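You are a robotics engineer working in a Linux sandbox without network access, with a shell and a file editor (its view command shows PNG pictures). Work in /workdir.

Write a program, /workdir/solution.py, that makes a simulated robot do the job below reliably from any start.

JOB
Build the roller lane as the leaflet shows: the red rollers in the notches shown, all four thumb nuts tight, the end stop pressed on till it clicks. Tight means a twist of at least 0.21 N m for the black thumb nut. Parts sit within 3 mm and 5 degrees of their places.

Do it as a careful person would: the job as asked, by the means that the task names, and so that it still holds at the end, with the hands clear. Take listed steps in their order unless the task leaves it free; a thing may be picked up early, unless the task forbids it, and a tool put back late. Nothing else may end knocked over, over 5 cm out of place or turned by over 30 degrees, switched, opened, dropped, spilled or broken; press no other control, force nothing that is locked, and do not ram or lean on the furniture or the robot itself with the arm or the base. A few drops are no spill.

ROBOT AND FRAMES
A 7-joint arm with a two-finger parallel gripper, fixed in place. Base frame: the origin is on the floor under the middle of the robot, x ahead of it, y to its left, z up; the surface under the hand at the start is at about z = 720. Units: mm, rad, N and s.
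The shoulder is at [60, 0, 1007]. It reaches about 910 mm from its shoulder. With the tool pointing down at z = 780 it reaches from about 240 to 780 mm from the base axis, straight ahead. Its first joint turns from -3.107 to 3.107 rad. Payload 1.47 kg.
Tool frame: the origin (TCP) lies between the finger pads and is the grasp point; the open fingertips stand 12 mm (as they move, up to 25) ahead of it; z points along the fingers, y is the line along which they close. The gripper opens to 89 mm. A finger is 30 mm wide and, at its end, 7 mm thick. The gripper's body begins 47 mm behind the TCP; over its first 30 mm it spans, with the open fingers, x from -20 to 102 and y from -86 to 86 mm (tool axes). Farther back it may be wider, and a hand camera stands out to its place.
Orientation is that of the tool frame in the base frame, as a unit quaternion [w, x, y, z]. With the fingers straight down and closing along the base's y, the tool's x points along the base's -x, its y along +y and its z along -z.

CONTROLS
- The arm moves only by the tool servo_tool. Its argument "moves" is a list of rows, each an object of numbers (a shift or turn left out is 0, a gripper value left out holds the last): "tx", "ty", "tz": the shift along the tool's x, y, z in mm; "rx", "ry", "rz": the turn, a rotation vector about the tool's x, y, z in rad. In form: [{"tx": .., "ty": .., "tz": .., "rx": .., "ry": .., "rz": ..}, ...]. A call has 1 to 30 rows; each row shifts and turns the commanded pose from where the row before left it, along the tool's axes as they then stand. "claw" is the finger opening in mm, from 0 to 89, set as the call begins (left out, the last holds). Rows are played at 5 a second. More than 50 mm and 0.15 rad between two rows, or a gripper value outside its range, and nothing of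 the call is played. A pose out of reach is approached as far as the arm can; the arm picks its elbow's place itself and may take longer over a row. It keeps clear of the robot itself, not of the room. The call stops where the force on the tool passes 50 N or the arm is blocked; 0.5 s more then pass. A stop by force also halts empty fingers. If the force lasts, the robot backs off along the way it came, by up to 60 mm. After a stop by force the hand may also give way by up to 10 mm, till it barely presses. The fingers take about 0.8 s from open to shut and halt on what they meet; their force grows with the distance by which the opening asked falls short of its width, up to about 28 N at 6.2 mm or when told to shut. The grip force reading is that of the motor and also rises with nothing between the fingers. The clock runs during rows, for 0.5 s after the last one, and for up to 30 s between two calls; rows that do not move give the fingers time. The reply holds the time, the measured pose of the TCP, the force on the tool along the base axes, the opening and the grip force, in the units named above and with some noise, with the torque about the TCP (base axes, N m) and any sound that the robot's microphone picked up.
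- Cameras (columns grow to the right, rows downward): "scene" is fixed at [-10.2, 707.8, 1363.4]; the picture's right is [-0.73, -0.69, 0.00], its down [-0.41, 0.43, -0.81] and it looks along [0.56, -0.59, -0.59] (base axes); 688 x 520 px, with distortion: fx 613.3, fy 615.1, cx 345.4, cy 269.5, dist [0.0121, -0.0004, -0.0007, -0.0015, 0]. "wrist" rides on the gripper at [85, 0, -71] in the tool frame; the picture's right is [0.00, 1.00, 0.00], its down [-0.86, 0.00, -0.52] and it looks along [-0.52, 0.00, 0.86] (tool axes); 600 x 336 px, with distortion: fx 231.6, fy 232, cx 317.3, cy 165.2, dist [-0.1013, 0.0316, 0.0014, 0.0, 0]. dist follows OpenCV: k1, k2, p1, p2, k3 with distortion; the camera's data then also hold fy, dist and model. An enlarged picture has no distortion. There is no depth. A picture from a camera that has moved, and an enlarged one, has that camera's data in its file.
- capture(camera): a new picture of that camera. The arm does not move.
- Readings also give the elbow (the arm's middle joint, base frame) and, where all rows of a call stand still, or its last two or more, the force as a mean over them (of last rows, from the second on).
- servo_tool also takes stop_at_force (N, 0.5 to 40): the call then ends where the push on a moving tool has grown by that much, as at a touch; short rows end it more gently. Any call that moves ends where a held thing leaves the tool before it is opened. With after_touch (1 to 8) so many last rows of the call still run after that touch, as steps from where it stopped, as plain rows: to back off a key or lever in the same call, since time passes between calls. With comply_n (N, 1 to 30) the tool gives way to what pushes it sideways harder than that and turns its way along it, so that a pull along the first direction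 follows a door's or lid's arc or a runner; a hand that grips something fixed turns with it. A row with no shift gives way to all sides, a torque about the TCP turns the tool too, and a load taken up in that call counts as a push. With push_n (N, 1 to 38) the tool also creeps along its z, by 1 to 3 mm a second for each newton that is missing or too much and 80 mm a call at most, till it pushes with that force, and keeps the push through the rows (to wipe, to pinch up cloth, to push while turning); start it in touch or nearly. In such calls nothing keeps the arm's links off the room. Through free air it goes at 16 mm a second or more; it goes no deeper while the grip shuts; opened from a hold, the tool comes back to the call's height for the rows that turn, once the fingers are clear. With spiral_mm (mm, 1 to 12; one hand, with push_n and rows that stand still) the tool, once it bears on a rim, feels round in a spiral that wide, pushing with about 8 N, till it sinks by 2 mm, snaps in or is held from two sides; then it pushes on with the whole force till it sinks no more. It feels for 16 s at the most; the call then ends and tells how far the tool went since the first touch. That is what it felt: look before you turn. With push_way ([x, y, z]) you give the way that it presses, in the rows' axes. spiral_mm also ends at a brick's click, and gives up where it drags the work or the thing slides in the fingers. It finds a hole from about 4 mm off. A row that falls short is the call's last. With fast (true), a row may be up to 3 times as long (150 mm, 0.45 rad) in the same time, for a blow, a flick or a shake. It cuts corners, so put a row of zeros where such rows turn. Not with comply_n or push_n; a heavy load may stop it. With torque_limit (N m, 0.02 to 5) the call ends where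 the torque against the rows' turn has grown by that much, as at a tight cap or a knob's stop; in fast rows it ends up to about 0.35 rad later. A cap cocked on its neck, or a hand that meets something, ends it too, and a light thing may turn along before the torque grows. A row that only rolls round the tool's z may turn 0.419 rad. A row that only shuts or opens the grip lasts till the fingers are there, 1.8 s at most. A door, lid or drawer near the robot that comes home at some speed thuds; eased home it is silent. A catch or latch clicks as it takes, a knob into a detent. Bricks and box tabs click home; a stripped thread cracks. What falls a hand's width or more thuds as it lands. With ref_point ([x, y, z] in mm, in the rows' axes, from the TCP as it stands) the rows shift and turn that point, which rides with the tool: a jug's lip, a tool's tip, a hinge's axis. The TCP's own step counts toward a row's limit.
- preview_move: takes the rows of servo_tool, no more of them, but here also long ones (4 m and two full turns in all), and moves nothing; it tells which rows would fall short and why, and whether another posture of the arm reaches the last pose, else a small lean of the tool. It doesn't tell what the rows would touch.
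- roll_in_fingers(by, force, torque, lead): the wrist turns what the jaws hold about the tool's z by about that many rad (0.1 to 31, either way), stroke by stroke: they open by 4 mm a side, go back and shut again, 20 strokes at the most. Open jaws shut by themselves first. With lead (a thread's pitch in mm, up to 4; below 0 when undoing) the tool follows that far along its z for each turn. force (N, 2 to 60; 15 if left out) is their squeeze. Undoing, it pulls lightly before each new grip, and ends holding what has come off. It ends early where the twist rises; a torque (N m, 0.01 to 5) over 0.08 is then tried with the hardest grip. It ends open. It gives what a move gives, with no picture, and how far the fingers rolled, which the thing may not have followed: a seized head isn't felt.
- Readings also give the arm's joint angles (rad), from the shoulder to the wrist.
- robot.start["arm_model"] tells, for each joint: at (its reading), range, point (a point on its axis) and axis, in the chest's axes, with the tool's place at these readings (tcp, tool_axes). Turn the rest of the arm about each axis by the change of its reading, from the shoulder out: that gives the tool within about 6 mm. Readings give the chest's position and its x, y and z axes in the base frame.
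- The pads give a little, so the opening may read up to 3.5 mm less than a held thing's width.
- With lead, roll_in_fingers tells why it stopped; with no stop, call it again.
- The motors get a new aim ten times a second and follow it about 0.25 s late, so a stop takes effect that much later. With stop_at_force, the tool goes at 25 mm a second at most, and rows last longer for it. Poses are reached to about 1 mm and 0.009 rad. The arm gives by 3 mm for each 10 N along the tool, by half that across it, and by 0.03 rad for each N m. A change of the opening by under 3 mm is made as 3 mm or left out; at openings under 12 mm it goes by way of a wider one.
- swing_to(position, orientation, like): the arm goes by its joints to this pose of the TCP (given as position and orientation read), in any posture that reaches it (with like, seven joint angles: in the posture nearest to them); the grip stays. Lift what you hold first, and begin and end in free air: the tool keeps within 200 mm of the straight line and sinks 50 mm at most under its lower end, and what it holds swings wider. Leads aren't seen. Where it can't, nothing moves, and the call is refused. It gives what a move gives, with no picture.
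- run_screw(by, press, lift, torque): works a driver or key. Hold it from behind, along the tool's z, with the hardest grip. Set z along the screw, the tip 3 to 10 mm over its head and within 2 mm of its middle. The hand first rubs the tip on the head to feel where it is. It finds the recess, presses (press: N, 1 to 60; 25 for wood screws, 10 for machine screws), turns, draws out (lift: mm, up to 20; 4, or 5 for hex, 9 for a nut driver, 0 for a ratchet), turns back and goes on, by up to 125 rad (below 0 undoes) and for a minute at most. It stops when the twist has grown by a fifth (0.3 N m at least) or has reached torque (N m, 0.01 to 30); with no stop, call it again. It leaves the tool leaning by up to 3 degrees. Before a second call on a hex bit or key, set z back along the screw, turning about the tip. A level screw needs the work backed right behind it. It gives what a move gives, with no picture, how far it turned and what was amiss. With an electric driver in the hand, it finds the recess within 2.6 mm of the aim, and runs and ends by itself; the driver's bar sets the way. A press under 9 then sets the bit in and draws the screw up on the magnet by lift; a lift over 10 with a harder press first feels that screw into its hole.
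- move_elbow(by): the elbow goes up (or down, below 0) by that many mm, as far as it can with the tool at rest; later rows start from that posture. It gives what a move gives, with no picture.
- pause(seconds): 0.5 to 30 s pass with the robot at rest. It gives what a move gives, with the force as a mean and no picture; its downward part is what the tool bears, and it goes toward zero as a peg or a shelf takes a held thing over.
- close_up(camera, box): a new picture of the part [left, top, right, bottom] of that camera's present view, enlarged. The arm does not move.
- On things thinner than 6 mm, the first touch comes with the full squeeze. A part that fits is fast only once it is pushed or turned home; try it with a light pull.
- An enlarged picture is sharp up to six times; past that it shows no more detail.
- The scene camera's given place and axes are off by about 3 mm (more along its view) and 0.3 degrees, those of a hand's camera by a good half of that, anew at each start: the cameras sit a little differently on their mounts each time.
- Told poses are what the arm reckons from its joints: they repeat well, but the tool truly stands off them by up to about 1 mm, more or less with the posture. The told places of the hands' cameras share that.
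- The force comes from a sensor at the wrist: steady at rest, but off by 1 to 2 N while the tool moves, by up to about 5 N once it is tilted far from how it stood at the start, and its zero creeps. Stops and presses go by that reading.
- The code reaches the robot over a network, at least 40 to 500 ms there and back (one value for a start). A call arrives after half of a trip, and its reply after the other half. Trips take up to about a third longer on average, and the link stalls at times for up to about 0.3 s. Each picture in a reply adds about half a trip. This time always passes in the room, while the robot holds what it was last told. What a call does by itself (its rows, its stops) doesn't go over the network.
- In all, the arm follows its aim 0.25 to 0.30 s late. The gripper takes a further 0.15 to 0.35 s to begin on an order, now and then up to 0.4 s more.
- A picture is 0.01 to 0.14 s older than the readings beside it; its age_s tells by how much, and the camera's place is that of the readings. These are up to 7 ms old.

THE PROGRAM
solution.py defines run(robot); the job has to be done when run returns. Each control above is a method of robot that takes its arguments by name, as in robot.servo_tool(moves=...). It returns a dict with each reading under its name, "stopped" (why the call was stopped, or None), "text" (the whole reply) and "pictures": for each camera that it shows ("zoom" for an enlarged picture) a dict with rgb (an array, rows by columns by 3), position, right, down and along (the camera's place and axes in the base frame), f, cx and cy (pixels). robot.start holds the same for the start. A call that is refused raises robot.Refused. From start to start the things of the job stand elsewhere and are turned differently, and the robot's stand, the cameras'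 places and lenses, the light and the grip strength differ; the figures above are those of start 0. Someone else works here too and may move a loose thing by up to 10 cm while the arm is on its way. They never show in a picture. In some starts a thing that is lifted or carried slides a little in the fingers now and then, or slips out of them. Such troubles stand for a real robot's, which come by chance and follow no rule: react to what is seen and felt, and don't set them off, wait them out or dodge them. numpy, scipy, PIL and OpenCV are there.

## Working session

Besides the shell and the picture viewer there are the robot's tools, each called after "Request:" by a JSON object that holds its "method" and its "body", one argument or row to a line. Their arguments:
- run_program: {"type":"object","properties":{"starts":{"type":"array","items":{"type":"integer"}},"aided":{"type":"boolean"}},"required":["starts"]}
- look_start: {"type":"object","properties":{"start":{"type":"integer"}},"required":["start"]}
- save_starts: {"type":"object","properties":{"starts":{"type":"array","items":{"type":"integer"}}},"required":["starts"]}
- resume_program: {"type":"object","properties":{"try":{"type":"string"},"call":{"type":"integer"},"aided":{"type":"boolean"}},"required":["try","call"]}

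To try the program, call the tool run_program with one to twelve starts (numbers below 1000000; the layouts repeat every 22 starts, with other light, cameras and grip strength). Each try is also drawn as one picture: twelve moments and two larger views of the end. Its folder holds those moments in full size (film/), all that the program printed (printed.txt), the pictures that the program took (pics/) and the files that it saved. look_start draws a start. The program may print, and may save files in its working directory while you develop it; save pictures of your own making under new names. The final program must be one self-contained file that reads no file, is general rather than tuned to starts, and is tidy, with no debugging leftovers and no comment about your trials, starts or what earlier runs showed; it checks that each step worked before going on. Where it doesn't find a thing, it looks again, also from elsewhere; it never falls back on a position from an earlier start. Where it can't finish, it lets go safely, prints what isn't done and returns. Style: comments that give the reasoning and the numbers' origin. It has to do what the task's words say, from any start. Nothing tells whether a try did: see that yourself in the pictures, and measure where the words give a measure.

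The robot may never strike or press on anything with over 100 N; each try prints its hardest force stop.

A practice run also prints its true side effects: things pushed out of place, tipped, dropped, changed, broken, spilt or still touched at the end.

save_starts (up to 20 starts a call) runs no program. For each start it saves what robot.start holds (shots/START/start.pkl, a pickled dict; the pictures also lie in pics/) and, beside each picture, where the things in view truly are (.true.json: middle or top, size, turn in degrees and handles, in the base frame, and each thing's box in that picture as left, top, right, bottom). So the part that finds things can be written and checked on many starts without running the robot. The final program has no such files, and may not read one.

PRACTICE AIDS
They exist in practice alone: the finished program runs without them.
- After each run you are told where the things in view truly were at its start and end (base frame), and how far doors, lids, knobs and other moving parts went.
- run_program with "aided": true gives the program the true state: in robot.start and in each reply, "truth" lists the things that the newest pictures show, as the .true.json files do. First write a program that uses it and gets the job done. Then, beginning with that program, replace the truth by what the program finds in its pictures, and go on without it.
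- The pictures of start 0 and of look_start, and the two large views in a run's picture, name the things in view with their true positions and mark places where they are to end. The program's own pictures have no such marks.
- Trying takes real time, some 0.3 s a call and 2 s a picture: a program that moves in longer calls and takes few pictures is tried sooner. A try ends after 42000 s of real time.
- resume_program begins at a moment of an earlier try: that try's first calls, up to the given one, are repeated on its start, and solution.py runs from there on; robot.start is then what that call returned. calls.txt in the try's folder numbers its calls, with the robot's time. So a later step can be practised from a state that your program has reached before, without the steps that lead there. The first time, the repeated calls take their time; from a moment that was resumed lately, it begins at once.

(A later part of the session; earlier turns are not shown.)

```bash
cd /workdir && ls && wc -l src/*.py && cat runs/010_start0/trace.txt | head -300
```

```text
ba0.py
ba2.py
build.py
cal.pkl
cal2.pkl
dev_collect.py
dev_log.py
lastrun.sh
lib0.py
lib1.py
m2.py
mont.py
off.py
pics
prog.py
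runs
shots
showp.py
solution.py
src
start0
t1.py
t2.py
t3.py
t4.py
t5.py
t6.py
t7.py
t8.py
t9.py
truth.py
v
  194 src/10_head.py
  318 src/20_view.py
  171 src/30_find.py
   41 src/35_leaflet.py
  191 src/40_arm.py
  149 src/50_plan.py
  169 src/60_job.py
  311 src/70_build.py
 1544 total
  22.4    19 read_leaflet  call 16
  26.6    23  [1, 4]
  26.6    23 calibrate call 18
  45.2    38  fit calibrate arrow views [8, 9, 10, 11, 12] q 1.00 [1. 1. 1. 1. 1.] moved [ 0.18  2.73 -0.35] [-0.   0.2  0. ]
  56.5    47  fit calibrate lane views [8, 9, 10, 11, 12, 13, 14, 15, 16] q 0.97 [0.98 1.   1.   0.87 0.99 1.   1.   1.   1.  ] moved [0.17 0.01 0.05] [-0.2 -0.2 -2.9]
  56.5    47  lane [574.54  19.64 732.08] [  -0.1   -0.2 1570.8] cam [-1.18  1.89  0.23] [0.3 2.7 3.4]
  56.5    47 fit prepare mat views [1, 2, 3, 4, 5, 6] q 0.71 [0.91 0.55 0.79 0.62 0.61 0.95] moved [-0.22 -0.35  0.  ] [ 0.   0.  -0.8]
  56.5    47 survey  call 36
  56.5    53  loose rail [  0. 156.   8.] 0.98; rail [ -0. 114.  10.] 0.95; guide [ -0. 197.   2.] 0.99; guide [-64. 273.  -3.] 0.98; red [-339.   60.    8.] 0.79; red [340.  61.   5.] 0.79; stop [394. -53.  25.] 1.00; white [341.   9.   3.] 0.85; white [-340.   10.    4.] 0.82; white [-339.  112.    7.] 0.76; white [-339.  217.    6.] 0.74; white [-376.  166.    7.] 0.74; white [341. 216.   6.] 0.73; white [341. 112.   7.] 0.72; nut [-281. -124.   -1.] 0.96; nut [332. -53.   2.] 0.87; nut [-333.  -54.    2.] 0.77; nut [ 282. -100.   -2.] 0.71
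  56.5    53 install rail [  0. -71.  14.] call 36
  56.5    53  inspect rail [  0.05 155.52   8.41] tilt 0.01 q 0.98 call 36
  70.2    62   fit inspect rail views [17, 18] q 1.00 [1. 1.] moved [ 0.09  0.6  -0.1 ] [-0.2 -0.4  2. ]
  70.2    63  pick rail [  0.15 156.12   8.31] tilt 0.00 q 1.00   call 40
  77.1    67   fit pick rail views [17, 18, 19] q 0.94 [1.  1.  0.9] moved [ 0.06  0.12 -0.28] [0.1 1.2 0.4]
  78.2    70   . servo_tool {'stop_at_force': 5.0} pos [418.5, 20.2, 760.7] F [-0.1, -0.1, 0.4] M [0.01, -0.02, 0.0] op 26.0 stopped: None {"joints allow a turn about the tool's z of": [5.411, -1.396]}
  84.8    78   held [-0.27 -0.   20.72] x [ 1. -0. -0.] z [-0.  0. -1.] open 16.0 lean [-0.  0.  0.] joints [ 1.16 -0.12 -1.13  2.63 -0.21  0.57 -1.36] model roll -1.51
  88.1    82  measure_hold call 48
  88.1    83   fit measure_hold rail views [20] q 0.98 [0.98] moved [0.25 0.69 0.88] [-2.  -1.7 -0.2]
  88.1    83   held [-0.02 -0.69 19.84] x [ 1.  0. -0.] z [-0. -0. -1.] open 16.0 lean [-0.  0.  0.] joints [ 0.7   0.69 -0.84  1.66  0.57  1.06 -1.89] model roll -1.54
  88.1    84  fit check_lane lane views [21] q 0.89 [0.89] moved [-0.16  1.03  0.  ] [ 0.   0.  -1.2]
 106.6   109  settle calls 20 miss [ 0.33  0.18 -0.13] [-3.7 -0.4 -0.2]
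 106.6   109  lower [646.27  19.72 765.93] call 71
 106.6   111   . pause {'seconds': 0.5} pos [646.6, 19.9, 829.5] F [-0.2, -0.2, -5.1] M [0.03, -0.04, 0.0] op 16.0 stopped: None {'mean force': [-0.29, -0.18, -5.1]}
 108.0   114   . servo_tool {'stop_at_force': 4.0} pos [646.3, 20.1, 823.5] F [0.0, 0.0, -4.8] M [0.01, -0.01, 0.01] op 16.0 stopped: stopped in row 6: the force on the tool changed by as much as was asked; the commanded pose now lies on the row's line, as far along as the tool got {"joints allow a turn about the tool's z of": [5.236, -1.396], 'stopped in row 6': "the force on the tool changed by as much as was asked; the commanded pose now lies on the row's line, as far along as the tool got"}
 109.8   114   -> False
 111.5   116  measure_lane call 74
 125.4   137   fit measure_lane lane views [32, 33, 34, 35] q 1.00 [0.98 1.   1.   1.  ] moved [ 0.55  0.52 -0.  ] [-0.   0.  -0.6]
 125.4   137   fit measure_lane lane views [32, 33, 34, 35] q 1.00 [0.98 1.   1.   1.  ] moved [ 0.59  0.39 -0.  ] [-0.   0.  -0.9]
 129.1   141  measure_hold call 83
 129.1   142   fit measure_hold rail views [36] q 0.98 [0.98] moved [ 0.03 -0.03  0.07] [ 0.   2.2 -0.2]
 129.1   142   held [ 0.01 -0.66 19.77] x [ 1.  0. -0.] z [-0. -0. -1.] open 16.0 lean [0. 0. 0.] joints [ 0.69  0.68 -0.83  1.67  0.56  1.05 -1.89] model roll -1.54
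 129.1   143  fit check_lane lane views [37] q 0.88 [0.88] moved [-0.7   0.43  0.  ] [ 0.   0.  -0.7]
 132.2   147  settle calls 2 miss [-0.15 -0.77 -0.16] [ 4.  -1.8  0.5]
 132.2   147  lower [645.85  20.17 765.86] call 88
 132.2   148   . pause {'seconds': 0.5} pos [645.8, 19.4, 829.4] F [0.1, -0.1, -4.6] M [0.01, 0.0, 0.01] op 16.0 stopped: None {'mean force': [0.2, -0.12, -4.5]}
 133.6   150   . servo_tool {'stop_at_force': 4.0} pos [645.8, 20.0, 820.3] F [-0.3, -0.1, -4.5] M [0.01, -0.05, 0.01] op 16.0 stopped: None {"joints allow a turn about the tool's z of": [5.236, -2.094]}
 135.4   151   . pause {'seconds': 0.5} pos [645.9, 20.0, 820.6] F [0.1, 0.0, -4.7] M [0.0, 0.01, 0.0] op 16.0 stopped: None {'mean force': [-0.03, 0.01, -4.55]}
 136.6   160   . servo_tool {'stop_at_force': 4.0} pos [646.3, 20.0, 766.5] F [-0.3, 0.0, -2.4] M [-0.06, 0.02, -0.02] op 16.0 stopped: stopped in row 19: the force on the tool changed by as much as was asked; the commanded pose now lies on the row's line, as far along as the tool got {"joints allow a turn about the tool's z of": [5.236, -2.094], 'stopped in row 19': "the force on the tool changed by as much as was asked; the commanded pose now lies on the row's line, as far along as the tool got"}
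 141.3   160   -> True
 145.4   164  measure_lane call 95
 157.6   174   fit measure_lane lane views [39, 40, 41, 42] q 1.00 [0.99 1.   1.   1.  ] moved [ 0.01 -0.04 -0.  ] [-0.   0.   0.3]
 157.6   174   fit measure_lane lane views [39, 40, 41, 42] q 1.00 [1. 1. 1. 1.] moved [-0.01  0.04 -0.  ] [-0.  0. -0.]
 157.6   174  confirm rail [  0. -71.  14.]  call 103
 157.6   174   fit confirm rail views [39, 40, 41, 42] q 0.92 [0.91 0.94 0.   0.  ] moved [-0.18 -0.98 -0.5 ] [ 3.1 -2.6  0.3]
 157.6   174   !! SETBACK it does not sit in its place
 157.6   174 recover call 103
 166.3   180  survey call 105
 185.9   203   loose rail [ -1. -73.  15.] 0.97; rail [ -1. 114.   9.] 0.96; guide [ -0. 196.   2.] 0.99; guide [-65. 272.  -3.] 0.98; red [339.  61.   6.] 0.79; red [-340.   59.    7.] 0.76; stop [393. -53.  25.] 1.00; white [-341.    9.    5.] 0.85; white [341.   9.   3.] 0.85; white [-340.  111.    7.] 0.72; white [339. 112.   7.] 0.72; white [340. 216.   6.] 0.70; white [-340.  216.    6.] 0.70; white [-377.  165.    6.] 0.70; white [281. 278.   1.] 0.58; nut [-282. -125.   -2.] 0.91; nut [332. -54.   1.] 0.88; nut [-335.  -54.    1.] 0.75; nut [ 282. -101.   -2.] 0.74
 185.9   203 install rail [  0. -71.  14.] call 119
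 185.9   203  measure_lane call 119
 206.3   217   fit measure_lane lane views [49, 50, 51, 52] q 1.00 [1. 1. 1. 1.] moved [ 0.15 -0.13 -0.  ] [-0.   0.   0.7]
 206.3   217   fit measure_lane lane views [49, 50, 51, 52] q 1.00 [1. 1. 1. 1.] moved [ 0.11 -0.09 -0.  ] [-0.   0.   0.6]
 206.3   217  confirm rail [  0. -71.  14.]  call 127
 206.3   217   fit confirm rail views [49, 50, 51, 52] q 0.93 [0.   0.93 0.94 0.  ] moved [-0.12 -1.07 -0.58] [ 3.2 -4.7 -0.3]
 206.3   217   !! SETBACK it does not sit in its place
 206.3   217 recover call 127
 212.6   222  survey call 129
 231.1   245   loose rail [ -0. -73.  14.] 0.99; rail [ -0. 114.   8.] 0.96; guide [ -1. 196.   2.] 0.99; guide [-65. 272.  -3.] 0.97; red [339.  60.   6.] 0.80; red [-340.   59.    7.] 0.77; stop [393. -54.  26.] 1.00; white [-341.    9.    4.] 0.82; white [341.   9.   3.] 0.77; white [-340.  112.    7.] 0.76; white [340. 216.   6.] 0.74; white [-377.  165.    7.] 0.72; white [-340.  217.    5.] 0.72; white [340. 112.   7.] 0.72; white [281. 278.  -1.] 0.60; nut [-282. -125.   -1.] 0.93; nut [331. -54.   2.] 0.89; nut [ 282. -100.   -1.] 0.79; nut [-334.  -54.    2.] 0.75
 231.1   245 install rail [  0. -71.  14.] call 143
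 231.1   245  measure_lane call 143
 251.7   259   fit measure_lane lane views [59, 60, 61, 62] q 0.99 [1.   0.95 1.   1.  ] moved [-0.    0.05 -0.  ] [-0.   0.   0.1]
 251.7   260   fit measure_lane lane views [59, 60, 61, 62] q 0.99 [1.   0.95 1.   1.  ] moved [-0.03  0.11 -0.  ] [-0.   0.   0.1]
 251.7   260  confirm rail [  0. -71.  14.]  call 151
 251.7   260   fit confirm rail views [59, 60, 61, 62] q 0.93 [0.   0.93 0.94 0.  ] moved [-0.22 -1.16 -0.6 ] [ 3.4 -3.3  0.5]
 251.7   260   !! SETBACK it does not sit in its place
 251.7   260 recover call 151
 258.1   264  survey call 153
 276.6   287   loose rail [ -1. -73.  14.] 0.99; rail [ -1. 114.  10.] 0.95; guide [ -1. 196.   3.] 1.00; guide [-65. 272.  -3.] 0.97; red [339.  60.   6.] 0.78; red [-340.   59.    8.] 0.74; stop [393. -54.  25.] 1.00; white [-341.    9.    4.] 0.81; white [340.   9.   3.] 0.80; white [-377.  165.    7.] 0.73; white [-340.  111.    7.] 0.73; white [340. 112.   8.] 0.72; white [340. 215.   6.] 0.71; white [-340.  216.    6.] 0.71; white [281. 277.   0.] 0.59; nut [-282. -125.   -1.] 0.94; nut [331. -54.   2.] 0.89; nut [-334.  -54.    2.] 0.75; nut [ 281. -101.   -1.] 0.74
 276.6   287 install rail [  0. -71.  14.] call 167
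 276.6   287  measure_lane call 167
 296.5   302   fit measure_lane lane views [69, 70, 71, 72] q 0.98 [1.   0.94 1.   1.  ] moved [ 0.07 -0.06 -0.  ] [-0.   0.  -0.1]
 296.5   302   fit measure_lane lane views [69, 70, 71, 72] q 0.99 [1.   0.95 1.   1.  ] moved [ 0.03  0.02 -0.  ] [-0.   0.  -0.2]
 296.5   302  confirm rail [  0. -71.  14.]  call 175
 296.5   302   fit confirm rail views [69, 70, 71, 72] q 0.96 [0.   0.95 0.96 0.  ] moved [-0.27 -1.07 -0.49] [ 3.2 -2.   0.2]
 296.5   302   !! SETBACK it does not sit in its place
 296.5   302 end
```

```bash
cd /workdir && cat src/10_head.py src/20_view.py
```

```text
"""Builds the roller lane as its leaflet shows.

Every part is found in the wrist camera's pictures by fitting its outline, picked up, measured
again in the fingers and set into the lane under a force guard. The base plate lies loose, so
it is measured anew as the work goes on. Units: mm, rad, N. Poses are 4 x 4 matrices.
"""
import copy
import functools
import itertools

import cv2
import numpy as np
from scipy import ndimage
from scipy.spatial.transform import Rotation

# ---------------------------------------------------------------------------------------------
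# The kit. Sizes are triangulated from close-ups. The lane's frame has its origin in the middle
# of the plate's top, x along the arrow and z up; a part's frame is in the middle of its box.
# ---------------------------------------------------------------------------------------------
TABLE = 720.0                       # from the task; refined when the plate is measured
MAT, PLATE = 6.0, 6.0               # thickness of the mat, and of the plate that lies on it
MAT_HALF, MAT_Y = (420.0, 171.5), 82.0      # the mat's size, and its middle as the kit is laid out
PLATE_HALF = (224.6, 81.3)
ARROW = [(101.1, 0), (60.4, 25.4), (60.4, 8.7), (-100.3, 8.7), (-100.3, -8.7), (60.4, -8.7),
         (60.4, -25.4)]
STUD_X, STUD_Y, STUD_TOP = 205.0, 71.0, 59.7
THREAD = 6.0                        # a nut's way down from where its thread takes; the pitch is 1
TAB_X, TAB_HALF = 205.0, (5.8, 11.7, 9.2)
NOTCHES = 171.0 - 38.0 * np.arange(10)      # counted from the end stop
NOTCH_MOUTH = 5.3                   # half the width of a notch at its chamfered top
AXLE_Z = 23.0                       # a seated roller's axis over the plate
HOLE = 4.0                          # radius of the bars' holes; a stud's is 3
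SLEEVE, PIN = 59.0, 3.0             # a roller's half length without its pins; their radius
NUT_HEAD = (-3.0, 8.0)              # the knurled head's extent along the nut's axis
HALF = {'rail': (220.0, 8.0, 14.0), 'guide': (220.0, 8.0, 8.0), 'white': (77.0, 12.0, 12.0),
        'red': (77.0, 12.0, 12.0), 'nut': (14.0, 14.0, 8.0), 'stop': (12.0, 28.0, 32.0)}
KIT = {'rail': 2, 'guide': 2, 'red': 2, 'stop': 1, 'white': 8, 'nut': 4}
BARS, ROLLERS = ('rail', 'guide'), ('white', 'red')
NAMES = {'rail': 'notched rail', 'guide': 'yellow guide', 'white': 'white roller',
         'red': 'red roller', 'nut': 'thumb nut', 'stop': 'end stop'}
PANEL_HALF = (92.5, 33.5)           # the plate as the leaflet draws it from above
LEAFLET = ((-315, -50, 0), (110, 250, 0))   # the sheet's corners from that drawing's middle

UP = np.array([0.0, 0.0, 1.0])


class Setback(Exception):
    """A step did not work, but may be tried again."""


class Part:
    """A thing of a kind at a pose. Its quality is the share of its outline that was seen there."""

    def __init__(self, kind, where):
        self.kind, self.pose, self.quality = kind, where, 0.0

    @property
    def middle(self):
        return self.pose[:3, 3]

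    def at(self, where):
        moved = copy.copy(self)
        moved.pose = where
        return moved

    def outline(self, eye):
        return OUTLINES[self.kind](self.kind, eye)

    def corners(self, margin=0.0):
        half = np.add(HALF[self.kind], margin)
        return carry(self.pose, box_points(-half, half))

    def surface(self):
        return carry(self.pose, surface_of(self.kind))

    def gap_to(self, points):
        """How far points lie outside the part's box; below 0 inside it."""
        return (np.abs(carry(inverse(self.pose), points)) - HALF[self.kind]).max(axis=-1)


# ---------------------------------------------------------------------------------------------
# Geometry
# ---------------------------------------------------------------------------------------------
def turn(*vector):
    """The rotation matrix of a rotation vector."""
    return cv2.Rodrigues(np.ravel(vector).astype(float))[0]


def turn_vector(rotation):
    return Rotation.from_matrix(rotation).as_rotvec()


def turn_onto(a, b):
    """The smallest rotation that takes the unit vector a to b."""
    axis = np.cross(a, b)
    return turn(unit(axis) * np.arctan2(np.linalg.norm(axis), a @ b))


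def unit(vector):
    return vector / (np.linalg.norm(vector, axis=-1, keepdims=True) + 1e-12)


def angle_between(a, b):
    return np.arccos(np.clip(a @ b, -1, 1))


def wrap(angle):
    return (angle + np.pi) % (2 * np.pi) - np.pi


def heading(vector):
    return np.arctan2(vector[1], vector[0])


def pose(position=(0, 0, 0), rotation=np.eye(3)):
    result = np.eye(4)
    result[:3, :3], result[:3, 3] = rotation, position
    return result


def turned(*vector):
    return pose(rotation=turn(*vector))


def inverse(where):
    return pose(-where[:3, :3].T @ where[:3, 3], where[:3, :3].T)


def carry(where, points):
    """Points given in the frame `where`, in its parent frame."""
    return np.asarray(points, float) @ where[:3, :3].T + where[:3, 3]


def shifted(where, shift):
    return pose(where[:3, 3] + shift, where[:3, :3])


def raised(where, height):
    return shifted(where, UP * height)


def backed(tool, distance):
    """A tool pose drawn back along the fingers."""
    return shifted(tool, -distance * tool[:3, 2])


def box_points(low, high, spacing=1e9):
    """A grid of points on the faces of a box; without a spacing, its corners."""
    axes = [np.linspace(a, b, int(np.ceil(abs(b - a) / spacing)) + 1) for a, b in zip(low, high)]
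    grid = np.array(list(itertools.product(*axes)))
    return grid[((grid == low) | (grid == high)).any(axis=1)]


def tube_points(radius, low, high):
    """Points on a cylinder about z."""
    return np.vstack([ring(0, 0, z, radius, int(2 * radius))[:, :3]
                      for z in np.linspace(low, high, int((high - low) / 4) + 2)])


@functools.lru_cache(None)
def surface_of(kind):
    """Points about 4 mm apart on a part, for keeping the hand clear of it."""
    half = np.array(HALF[kind])
    if kind in ROLLERS:
        return np.vstack([tube_points(half[1], -SLEEVE, SLEEVE),
                          tube_points(PIN, -half[0], half[0])])[:, [2, 0, 1]]
    if kind == 'nut':
        return np.vstack([tube_points(half[0], *NUT_HEAD), tube_points(8, -half[2], half[2])])
    return box_points(-half, half, 4.0)


# ---------------------------------------------------------------------------------------------
# The hand's shape in the tool frame, measured in the scene camera's pictures
# ---------------------------------------------------------------------------------------------
def tip_reach(opening):
    """How far the fingertips stand ahead of the TCP (found by touching a flat top)."""
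    return float(np.interp(opening, (0, 16, 28, 35, 50, 70, 89),
                           (24.6, 25.2, 25.0, 24.6, 22.8, 18.8, 12.3)))


@functools.lru_cache(None)
def hand_boxes(opening):
    """The hand's half at y > 0 as boxes (low, high), and the corners of both halves' boxes."""
    tip, pad = tip_reach(opening), opening / 2
    link = np.linspace((0, pad + 12, tip - 44), (0, pad + 42, tip - 66), 5)
    boxes = np.array([((-15, pad, tip - 40), (15, pad + 7, tip)),               # pad
                      ((-9, pad + 7, tip - 40), (9, pad + 12.5, tip - 9)),      # rib on its back
                      ((-14, pad - 2, tip - 66), (14, pad + 14, tip - 42)),     # inner link
                      *((joint - (11, 7, 7), joint + (11, 7, 7)) for joint in link),
                      ((-25, 0, -100), (25, 50, -47)),          # body
                      ((-42, 0, -230), (42, 52, -100)),         # upper body and wrist
                      ((25, 0, -98), (102, 15, -60)),           # camera
                      ((-62, 0, -112), (-25, 17, -72))], float)     # box on the hand's back
    return boxes, np.array([box_points(*box) * (1, side, 1) for box in boxes for side in (1, -1)])


# ---------------------------------------------------------------------------------------------
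# Pictures
# ---------------------------------------------------------------------------------------------
def told_pose(picture):
    """A picture's camera as told: x to the right, y down, z along the view."""
    axes = np.array([picture['right'], picture['down'], picture['along']], float).T
    return pose(picture['position'], Rotation.from_matrix(axes).as_matrix())


class Camera:
    """What stays the same in all pictures of one camera: its mounting error and colour cast."""

    def __init__(self, picture):
        self.lens = picture
        self.error = np.eye(4)
        # The brightest greyish pixels are the white table; they give the white balance.
        pixels = cv2.blur(picture['rgb'].astype(np.float32), (5, 5)).reshape(-1, 3)
        low, high = pixels.min(axis=1), pixels.max(axis=1)
        grey = pixels[(low > 0.75 * high) & (high < 250)]
        white = np.median(grey[grey.sum(axis=1) >= np.percentile(grey.sum(axis=1), 70)], axis=0)
        self.gains = (200.0 / white).astype(np.float32)


class View:
    """One picture, with the means to go between its pixels and the base frame."""

    def __init__(self, picture, camera, tool=None, opening=None):
        self.camera, self.tool = camera, tool
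        self.told = told_pose(picture)
        self.image = picture['rgb'].astype(np.float32) * camera.gains
        self.size = np.array(self.image.shape[1::-1])
        self.focal = np.array([picture['f'], picture.get('fy', picture['f'])])
        self.centre = np.array([picture['cx'], picture['cy']])
        self.distortion = np.array(picture.get('dist', np.zeros(5)), float)
        self.smoothed = {}
        self.free = np.ones(self.image.shape[:2], np.uint8)
        for corners in hand_boxes(round(opening))[1][:18] if tool is not None else ():
            self.hide(carry(tool, corners))             # the fingers and the body

    def hide(self, corners):
        """Leaves out of account what lies behind a convex thing."""
        ends = np.array(list(itertools.combinations(corners, 2)))
        pixels, depth = self.project(np.vstack(np.linspace(ends[:, 0], ends[:, 1], 12)))
        if (depth > 10).any():
            hull = cv2.convexHull(np.clip(pixels[depth > 10], -9999, 9999).astype(np.int32))
            cv2.fillConvexPoly(self.free, hull, 0)

    @property
    def pose(self):
        return self.told @ self.camera.error

    @property
    def eye(self):
        return self.pose[:3, 3]

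    def project(self, points):
        """The pixels and depths of points, by OpenCV's lens model."""
        local = carry(inverse(self.pose), points)
        depth = local[..., 2]
        x, y = np.moveaxis(np.clip(local[..., :2] / np.maximum(depth, 1)[..., None], -9, 9), -1, 0)
        k1, k2, p1, p2, k3 = self.distortion
        square = np.minimum(x * x + y * y, 4.0)     # the model holds only within the picture
        gain = 1 + square * (k1 + square * (k2 + square * k3))
        bent = np.stack([x * gain + 2 * p1 * x * y + p2 * (square + 2 * x * x),
                         y * gain + 2 * p2 * x * y + p1 * (square + 2 * y * y)], axis=-1)
        return bent * self.focal + self.centre, depth

    def rays(self, pixels):
        plain = ((np.asarray(pixels, float) - self.centre) / self.focal).reshape(-1, 1, 2)
        plain = cv2.undistortPoints(plain, np.eye(3), self.distortion)[:, 0]
        return unit(np.c_[plain, np.ones(len(plain))] @ self.pose[:3, :3].T)

    def at_height(self, point, height):
        """Where the line of sight through a point reaches another height."""
        sight = point - self.eye
        return self.eye + sight * (height - self.eye[2]) / sight[2]

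    def shows(self, points, margin=2):
        pixels, depth = self.project(points)
        inside = ((pixels >= margin) & (pixels <= self.size - 1 - margin)).all(axis=-1)
        u, v = np.moveaxis(np.clip(pixels, 0, self.size - 1).astype(int), -1, 0)
        return inside & (depth > 10) & (self.free[v, u] > 0)

    def sample(self, pixels, blur=0.7):
        """The colours at pixels, from the picture smoothed by about `blur` pixels."""
        level = max(0, int(round(2 * np.log2(blur / 0.7))))
        if level not in self.smoothed:
            self.smoothed[level] = cv2.GaussianBlur(self.image, (0, 0), 0.7 * 2 ** (level / 2))
        grid = pixels.astype(np.float32).reshape(len(pixels), -1, 2)
        colours = cv2.remap(self.smoothed[level], grid, None, cv2.INTER_LINEAR,
                            borderMode=cv2.BORDER_REPLICATE)
        return colours.reshape(pixels.shape[:-1] + (3,))

    def colours(self, points):
        """The colours at those of the points that show."""
        points = points[self.shows(points)]
        return self.sample(self.project(points)[0]) if len(points) else np.zeros((0, 3))

    def find_edges(self, points, tangents, reach):
        """Looks up to `reach` mm to both sides of outline points for the picture's edge.

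        Gives for each point the edge's offset in pixels, its contrast, how the offset changes
        as the point moves (pixels per mm along the base axes), and the reach in pixels."""
        pixels, depth = self.project(points)
        along = unit(self.project(points + 0.2 * tangents)[0] - pixels)
        across = along[:, ::-1] * (1, -1)
        span = max(2.0, reach * self.focal[0] / np.median(depth))
        blur = max(0.7, span / 7)
        step = max(0.5, blur / 2)
        offsets = step * np.arange(-int(span / step) - 3, int(span / step) + 4)
        grid = (pixels[:, None, None] + offsets[:, None, None] * across[:, None, None]
                + (np.arange(-2, 3) * max(1.0, blur))[:, None] * along[:, None, None])
        profile = self.sample(grid, blur).mean(axis=2)
        slope = np.linalg.norm(profile[:, 4:] - profile[:, :-4], axis=2)
        contrast = slope / (np.linalg.norm(profile, axis=2).mean(axis=1, keepdims=True) + 50)
        before, here, after = contrast[:, :-2], contrast[:, 1:-1], contrast[:, 2:]
        offsets = offsets[3:-3]
        # Of several edges, prefer the near one unless it is much the weaker.
        merit = np.sqrt(here) * ((here >= before) & (here > after)) * np.exp(-(offsets / span) ** 2)
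        best = np.arange(len(points)), merit.argmax(axis=1)
        bend = np.minimum(before[best] - 2 * here[best] + after[best], -1e-9)
        offset = offsets[best[1]] + step * np.clip((before[best] - after[best]) / (2 * bend), -1, 1)
        change = np.stack([((self.project(points + 0.1 * axis)[0] - pixels) * across).sum(axis=1)
                           for axis in np.eye(3)], axis=1) / 0.1
        return offset, here[best] * (merit[best] > 0), change, span


# ---------------------------------------------------------------------------------------------
# Outlines: the edges of a thing that show from an eye point, in the thing's own frame.
# A stroke is an array of rows (point, tangent).
# ---------------------------------------------------------------------------------------------
def line(a, b, spacing=4.0):
    a, b = np.array(a, float), np.array(b, float)
    count = max(2, int(np.linalg.norm(b - a) / spacing))
    points = a + np.outer((np.arange(count) + 1) / (count + 1), b - a)
    return np.c_[points, np.tile(unit(b - a), (count, 1))]


def polygon(corners, z, spacing=4.0):
    return [line((*a, z), (*b, z), spacing) for a, b in zip(corners, corners[1:] + corners[:1])]


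def rectangle(x, y, half_x, half_y):
    return [(x + i * half_x, y + j * half_y) for i, j in ((1, 1), (-1, 1), (-1, -1), (1, -1))]


def ring(x, y, z, radius, count):
    angles = np.arange(count) * 2 * np.pi / count
    cos, sin, zero = np.cos(angles), np.sin(angles), np.zeros(count)
    return np.c_[x + radius * cos, y + radius * sin, z + zero, -sin, cos, zero]


def cylinder(eye, radius, low, high, count, spacing):
    """The two flanks of a cylinder about z, and what shows of its two rims."""
    aside = np.arccos(min(1.0, radius / max(np.hypot(*eye[:2]), 1e-6)))
    strokes = [line((radius * np.cos(a), radius * np.sin(a), low),
                    (radius * np.cos(a), radius * np.sin(a), high), spacing)
               for a in (heading(eye) - aside, heading(eye) + aside) if aside > 0]
    for z, faces_eye in ((low, eye[2] < low), (high, eye[2] > high)):
        rim = ring(0, 0, z, radius, count)
        strokes.append(rim[faces_eye | (rim[:, :2] @ eye[:2] > radius ** 2)])
    return strokes


def bar_outline(kind, eye):
    length, width, top = HALF[kind]
    strokes = [ring(x, 0, top, HOLE, 16) for x in (-STUD_X, STUD_X)]
    cuts = [x + side * NOTCH_MOUTH for x in NOTCHES for side in (1, -1)] if kind == 'rail' else []
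    ends = [length] + cuts + [-length]
    for a, b in zip(ends[::2], ends[1::2]):
        strokes += polygon(rectangle((a + b) / 2, 0, (a - b) / 2, width), top)
    return np.vstack(strokes)


def roller_outline(kind, eye):
    eye = eye[[1, 2, 0]]            # drawn about z, then turned to lie along x
    length, radius, _ = HALF[kind]
    strokes = cylinder(eye, radius, -SLEEVE, SLEEVE, 28, 4.0)
    for end in (-1, 1):
        pin = np.vstack(cylinder(eye, PIN, *sorted((end * (SLEEVE + 2), end * length)), 8, 3.0))
        if end * eye[2] > SLEEVE:
            strokes.append(pin)
        else:                       # of the far pin, only what the sleeve does not hide
            share = (end * SLEEVE - pin[:, 2]) / (eye[2] - pin[:, 2])
            passing = pin[:, :2] + share[:, None] * (eye[:2] - pin[:, :2])
            strokes.append(pin[np.linalg.norm(passing, axis=1) > radius + 1])
    return np.vstack(strokes)[:, [2, 0, 1, 5, 3, 4]]


def nut_outline(kind, eye):
    # The knurl's mean radius is 13.8, and it is chamfered by 0.7 at the top.
    strokes = cylinder(eye, 13.8, NUT_HEAD[0], NUT_HEAD[1] - 0.7, 36, 2.5)
    if abs(eye[2]) > 0.3 * np.linalg.norm(eye):
        strokes.append(ring(0, 0, np.sign(eye[2]) * NUT_HEAD[1], 3.3, 14))
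    if eye[2] < NUT_HEAD[0]:
        strokes.append(ring(0, 0, -NUT_HEAD[1], 8.0, 14))      # the collar underneath
    return np.vstack(strokes)


def stop_outline(kind, eye):
    half, strokes = np.array(HALF[kind]), []
    for axis, i, j in itertools.product(range(3), (-1, 1), (-1, 1)):
        signs = np.roll((0, i, j), axis)
        if (signs * eye > half).any():      # a face at this edge shows
            reach = np.eye(3)[axis] * half
            strokes.append(line(signs * half - reach, signs * half + reach))
    return np.vstack(strokes)


def flat_outline(kind, eye):
    corners = {'arrow': ARROW, 'mat': rectangle(0, 0, *MAT_HALF), 'panel': rectangle(0, 0, *PANEL_HALF)}
    return np.vstack(polygon(corners[kind], 0, 2.0 if kind == 'arrow' else 4.0))


OUTLINES = {'rail': bar_outline, 'guide': bar_outline, 'white': roller_outline,
            'red': roller_outline, 'nut': nut_outline, 'stop': stop_outline,
            'arrow': flat_outline, 'mat': flat_outline, 'panel': flat_outline}


class Lane(Part):
    """The plate, and the parts that are built onto it with their poses in its frame."""

    def __init__(self, where):
        super().__init__('lane', where)
        self.built = []

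    def parts(self):
        return [part.at(self.pose @ part.pose) for part in self.built]

    def outline(self, eye):
        """The rim, the studs' flat tops (4 mm across) and whatever lies uppermost."""
        strokes = polygon(rectangle(0, 0, *PLATE_HALF), 0)
        strokes += [ring(x, y, STUD_TOP, 2.0, 40) for x, y in rectangle(0, 0, STUD_X, STUD_Y)]
        if not any(part.kind in ROLLERS for part in self.built):
            strokes += polygon(ARROW, 0, 2.0)
        covered = [np.sign(part.middle[1]) for part in self.built if part.kind == 'guide']
        for part in self.built:
            if part.kind != 'rail' or np.sign(part.middle[1]) not in covered:
                own = part.outline(carry(inverse(part.pose), eye))
                strokes.append(np.c_[carry(part.pose, own[:, :3]), own[:, 3:] @ part.pose[:3, :3].T])
        return np.vstack(strokes)

    def surface(self):
        studs = [tube_points(3, 0, STUD_TOP) + (x, y, 0) for x, y in rectangle(0, 0, STUD_X, STUD_Y)]
        tab = box_points(-np.array(TAB_HALF), np.array(TAB_HALF), 4.0) + (TAB_X, 0, TAB_HALF[2])
        return carry(self.pose, np.vstack(studs + [tab] + [part.surface() for part in self.built]))


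# ---------------------------------------------------------------------------------------------
# Fitting outlines to pictures
# ---------------------------------------------------------------------------------------------
FAINT = 0.035       # the least contrast that is an edge; grain stays under about 0.02


def edges_of(view, part, reach):
    """The outline's points that show in a view, and what View.find_edges gives for them."""
    outline = part.outline(carry(inverse(part.pose), view.eye))
    points, tangents = carry(part.pose, outline[:, :3]), outline[:, 3:] @ part.pose[:3, :3].T
    shown = view.shows(points, 4)
    if shown.sum() < 6:
        return None
    return (points[shown],) + view.find_edges(points[shown], tangents[shown], reach)


def support(views, part):
    """The share of an outline that lies on an edge of the views, to 0.7 mm or a pixel."""
    found = filter(None, (edges_of(view, part, 1.5) for view in views))
    hits = [(np.abs(offset) < span / 2) & (contrast > FAINT) for _, offset, contrast, _, span in found]
    return float(np.concatenate(hits).mean()) if hits else 0.0


def fit(views, start, slack, reaches, camera=None):
    """Moves the part `start` so that its outline lies on the edges in the views.

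    `slack` is how far off it may be: three shifts and three turns in its own axes. Each of
    `reaches` is one round, which looks that far for edges. With `camera`, that camera's
    mounting error is estimated along with the pose."""
    part = start.at(start.pose)
    mount_slack = (3, 3, 3, 0.006, 0.006, 0.006) if camera else ()     # twice what the task tells
    stiffness = 1 / np.square(np.r_[slack, mount_slack])
    for reach in reaches:
        rows, offsets, weights, spans = [], [], [], []
        for view in views:
            found = edges_of(view, part, reach)
            if found is None:
                continue
            points, offset, contrast, change, span = found
            # How the offsets answer to shifts and turns of the thing and, opposite, of the camera.
            columns = [sign * answer @ frame[:3, :3]
                       for sign, frame in ((1, part.pose), (-1, view.pose))[:2 if camera else 1]
                       for answer in (change, np.cross(points - frame[:3, 3], change))]
            rows.append(np.hstack(columns))
            offsets.append(offset)
            # Neighbouring points err alike, so a view counts as 12 of them at the most.
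            weights.append(np.clip(contrast / FAINT / 2 - 0.3, 0, 1) * min(1, 12 / len(offset)))
            spans.append(np.full(len(offset), span))
        if not rows:
            break
        rows, offsets, weights, spans = map(np.concatenate, (rows, offsets, weights, spans))
        moved = [inverse(start.pose) @ part.pose] + ([camera.error] if camera else [])
        strain = np.concatenate([np.r_[m[:3, 3], turn_vector(m[:3, :3])] for m in moved])
        step = np.zeros(len(stiffness))
        for share in (1.0, 0.5, 0.3, 0.2):          # Cauchy weights that narrow step by step
            scale = np.maximum(0.5, share * spans)
            weight = weights / (1 + ((offsets - rows @ step) / scale) ** 2) / scale ** 2
            step = np.linalg.solve(rows.T @ (rows * weight[:, None]) + np.diag(stiffness),
                                   rows.T @ (weight * offsets) - stiffness * strain)
        part.pose = part.pose @ pose(step[:3], turn(step[3:6]))
        if camera:
            camera.error = camera.error @ pose(step[6:9], turn(step[9:]))
    part.quality = support(views, part)
    return part


def best_fit(views, starts, slack, reaches):
    return max((fit(views, start, slack, reaches) for start in starts), key=lambda part: part.quality)
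```

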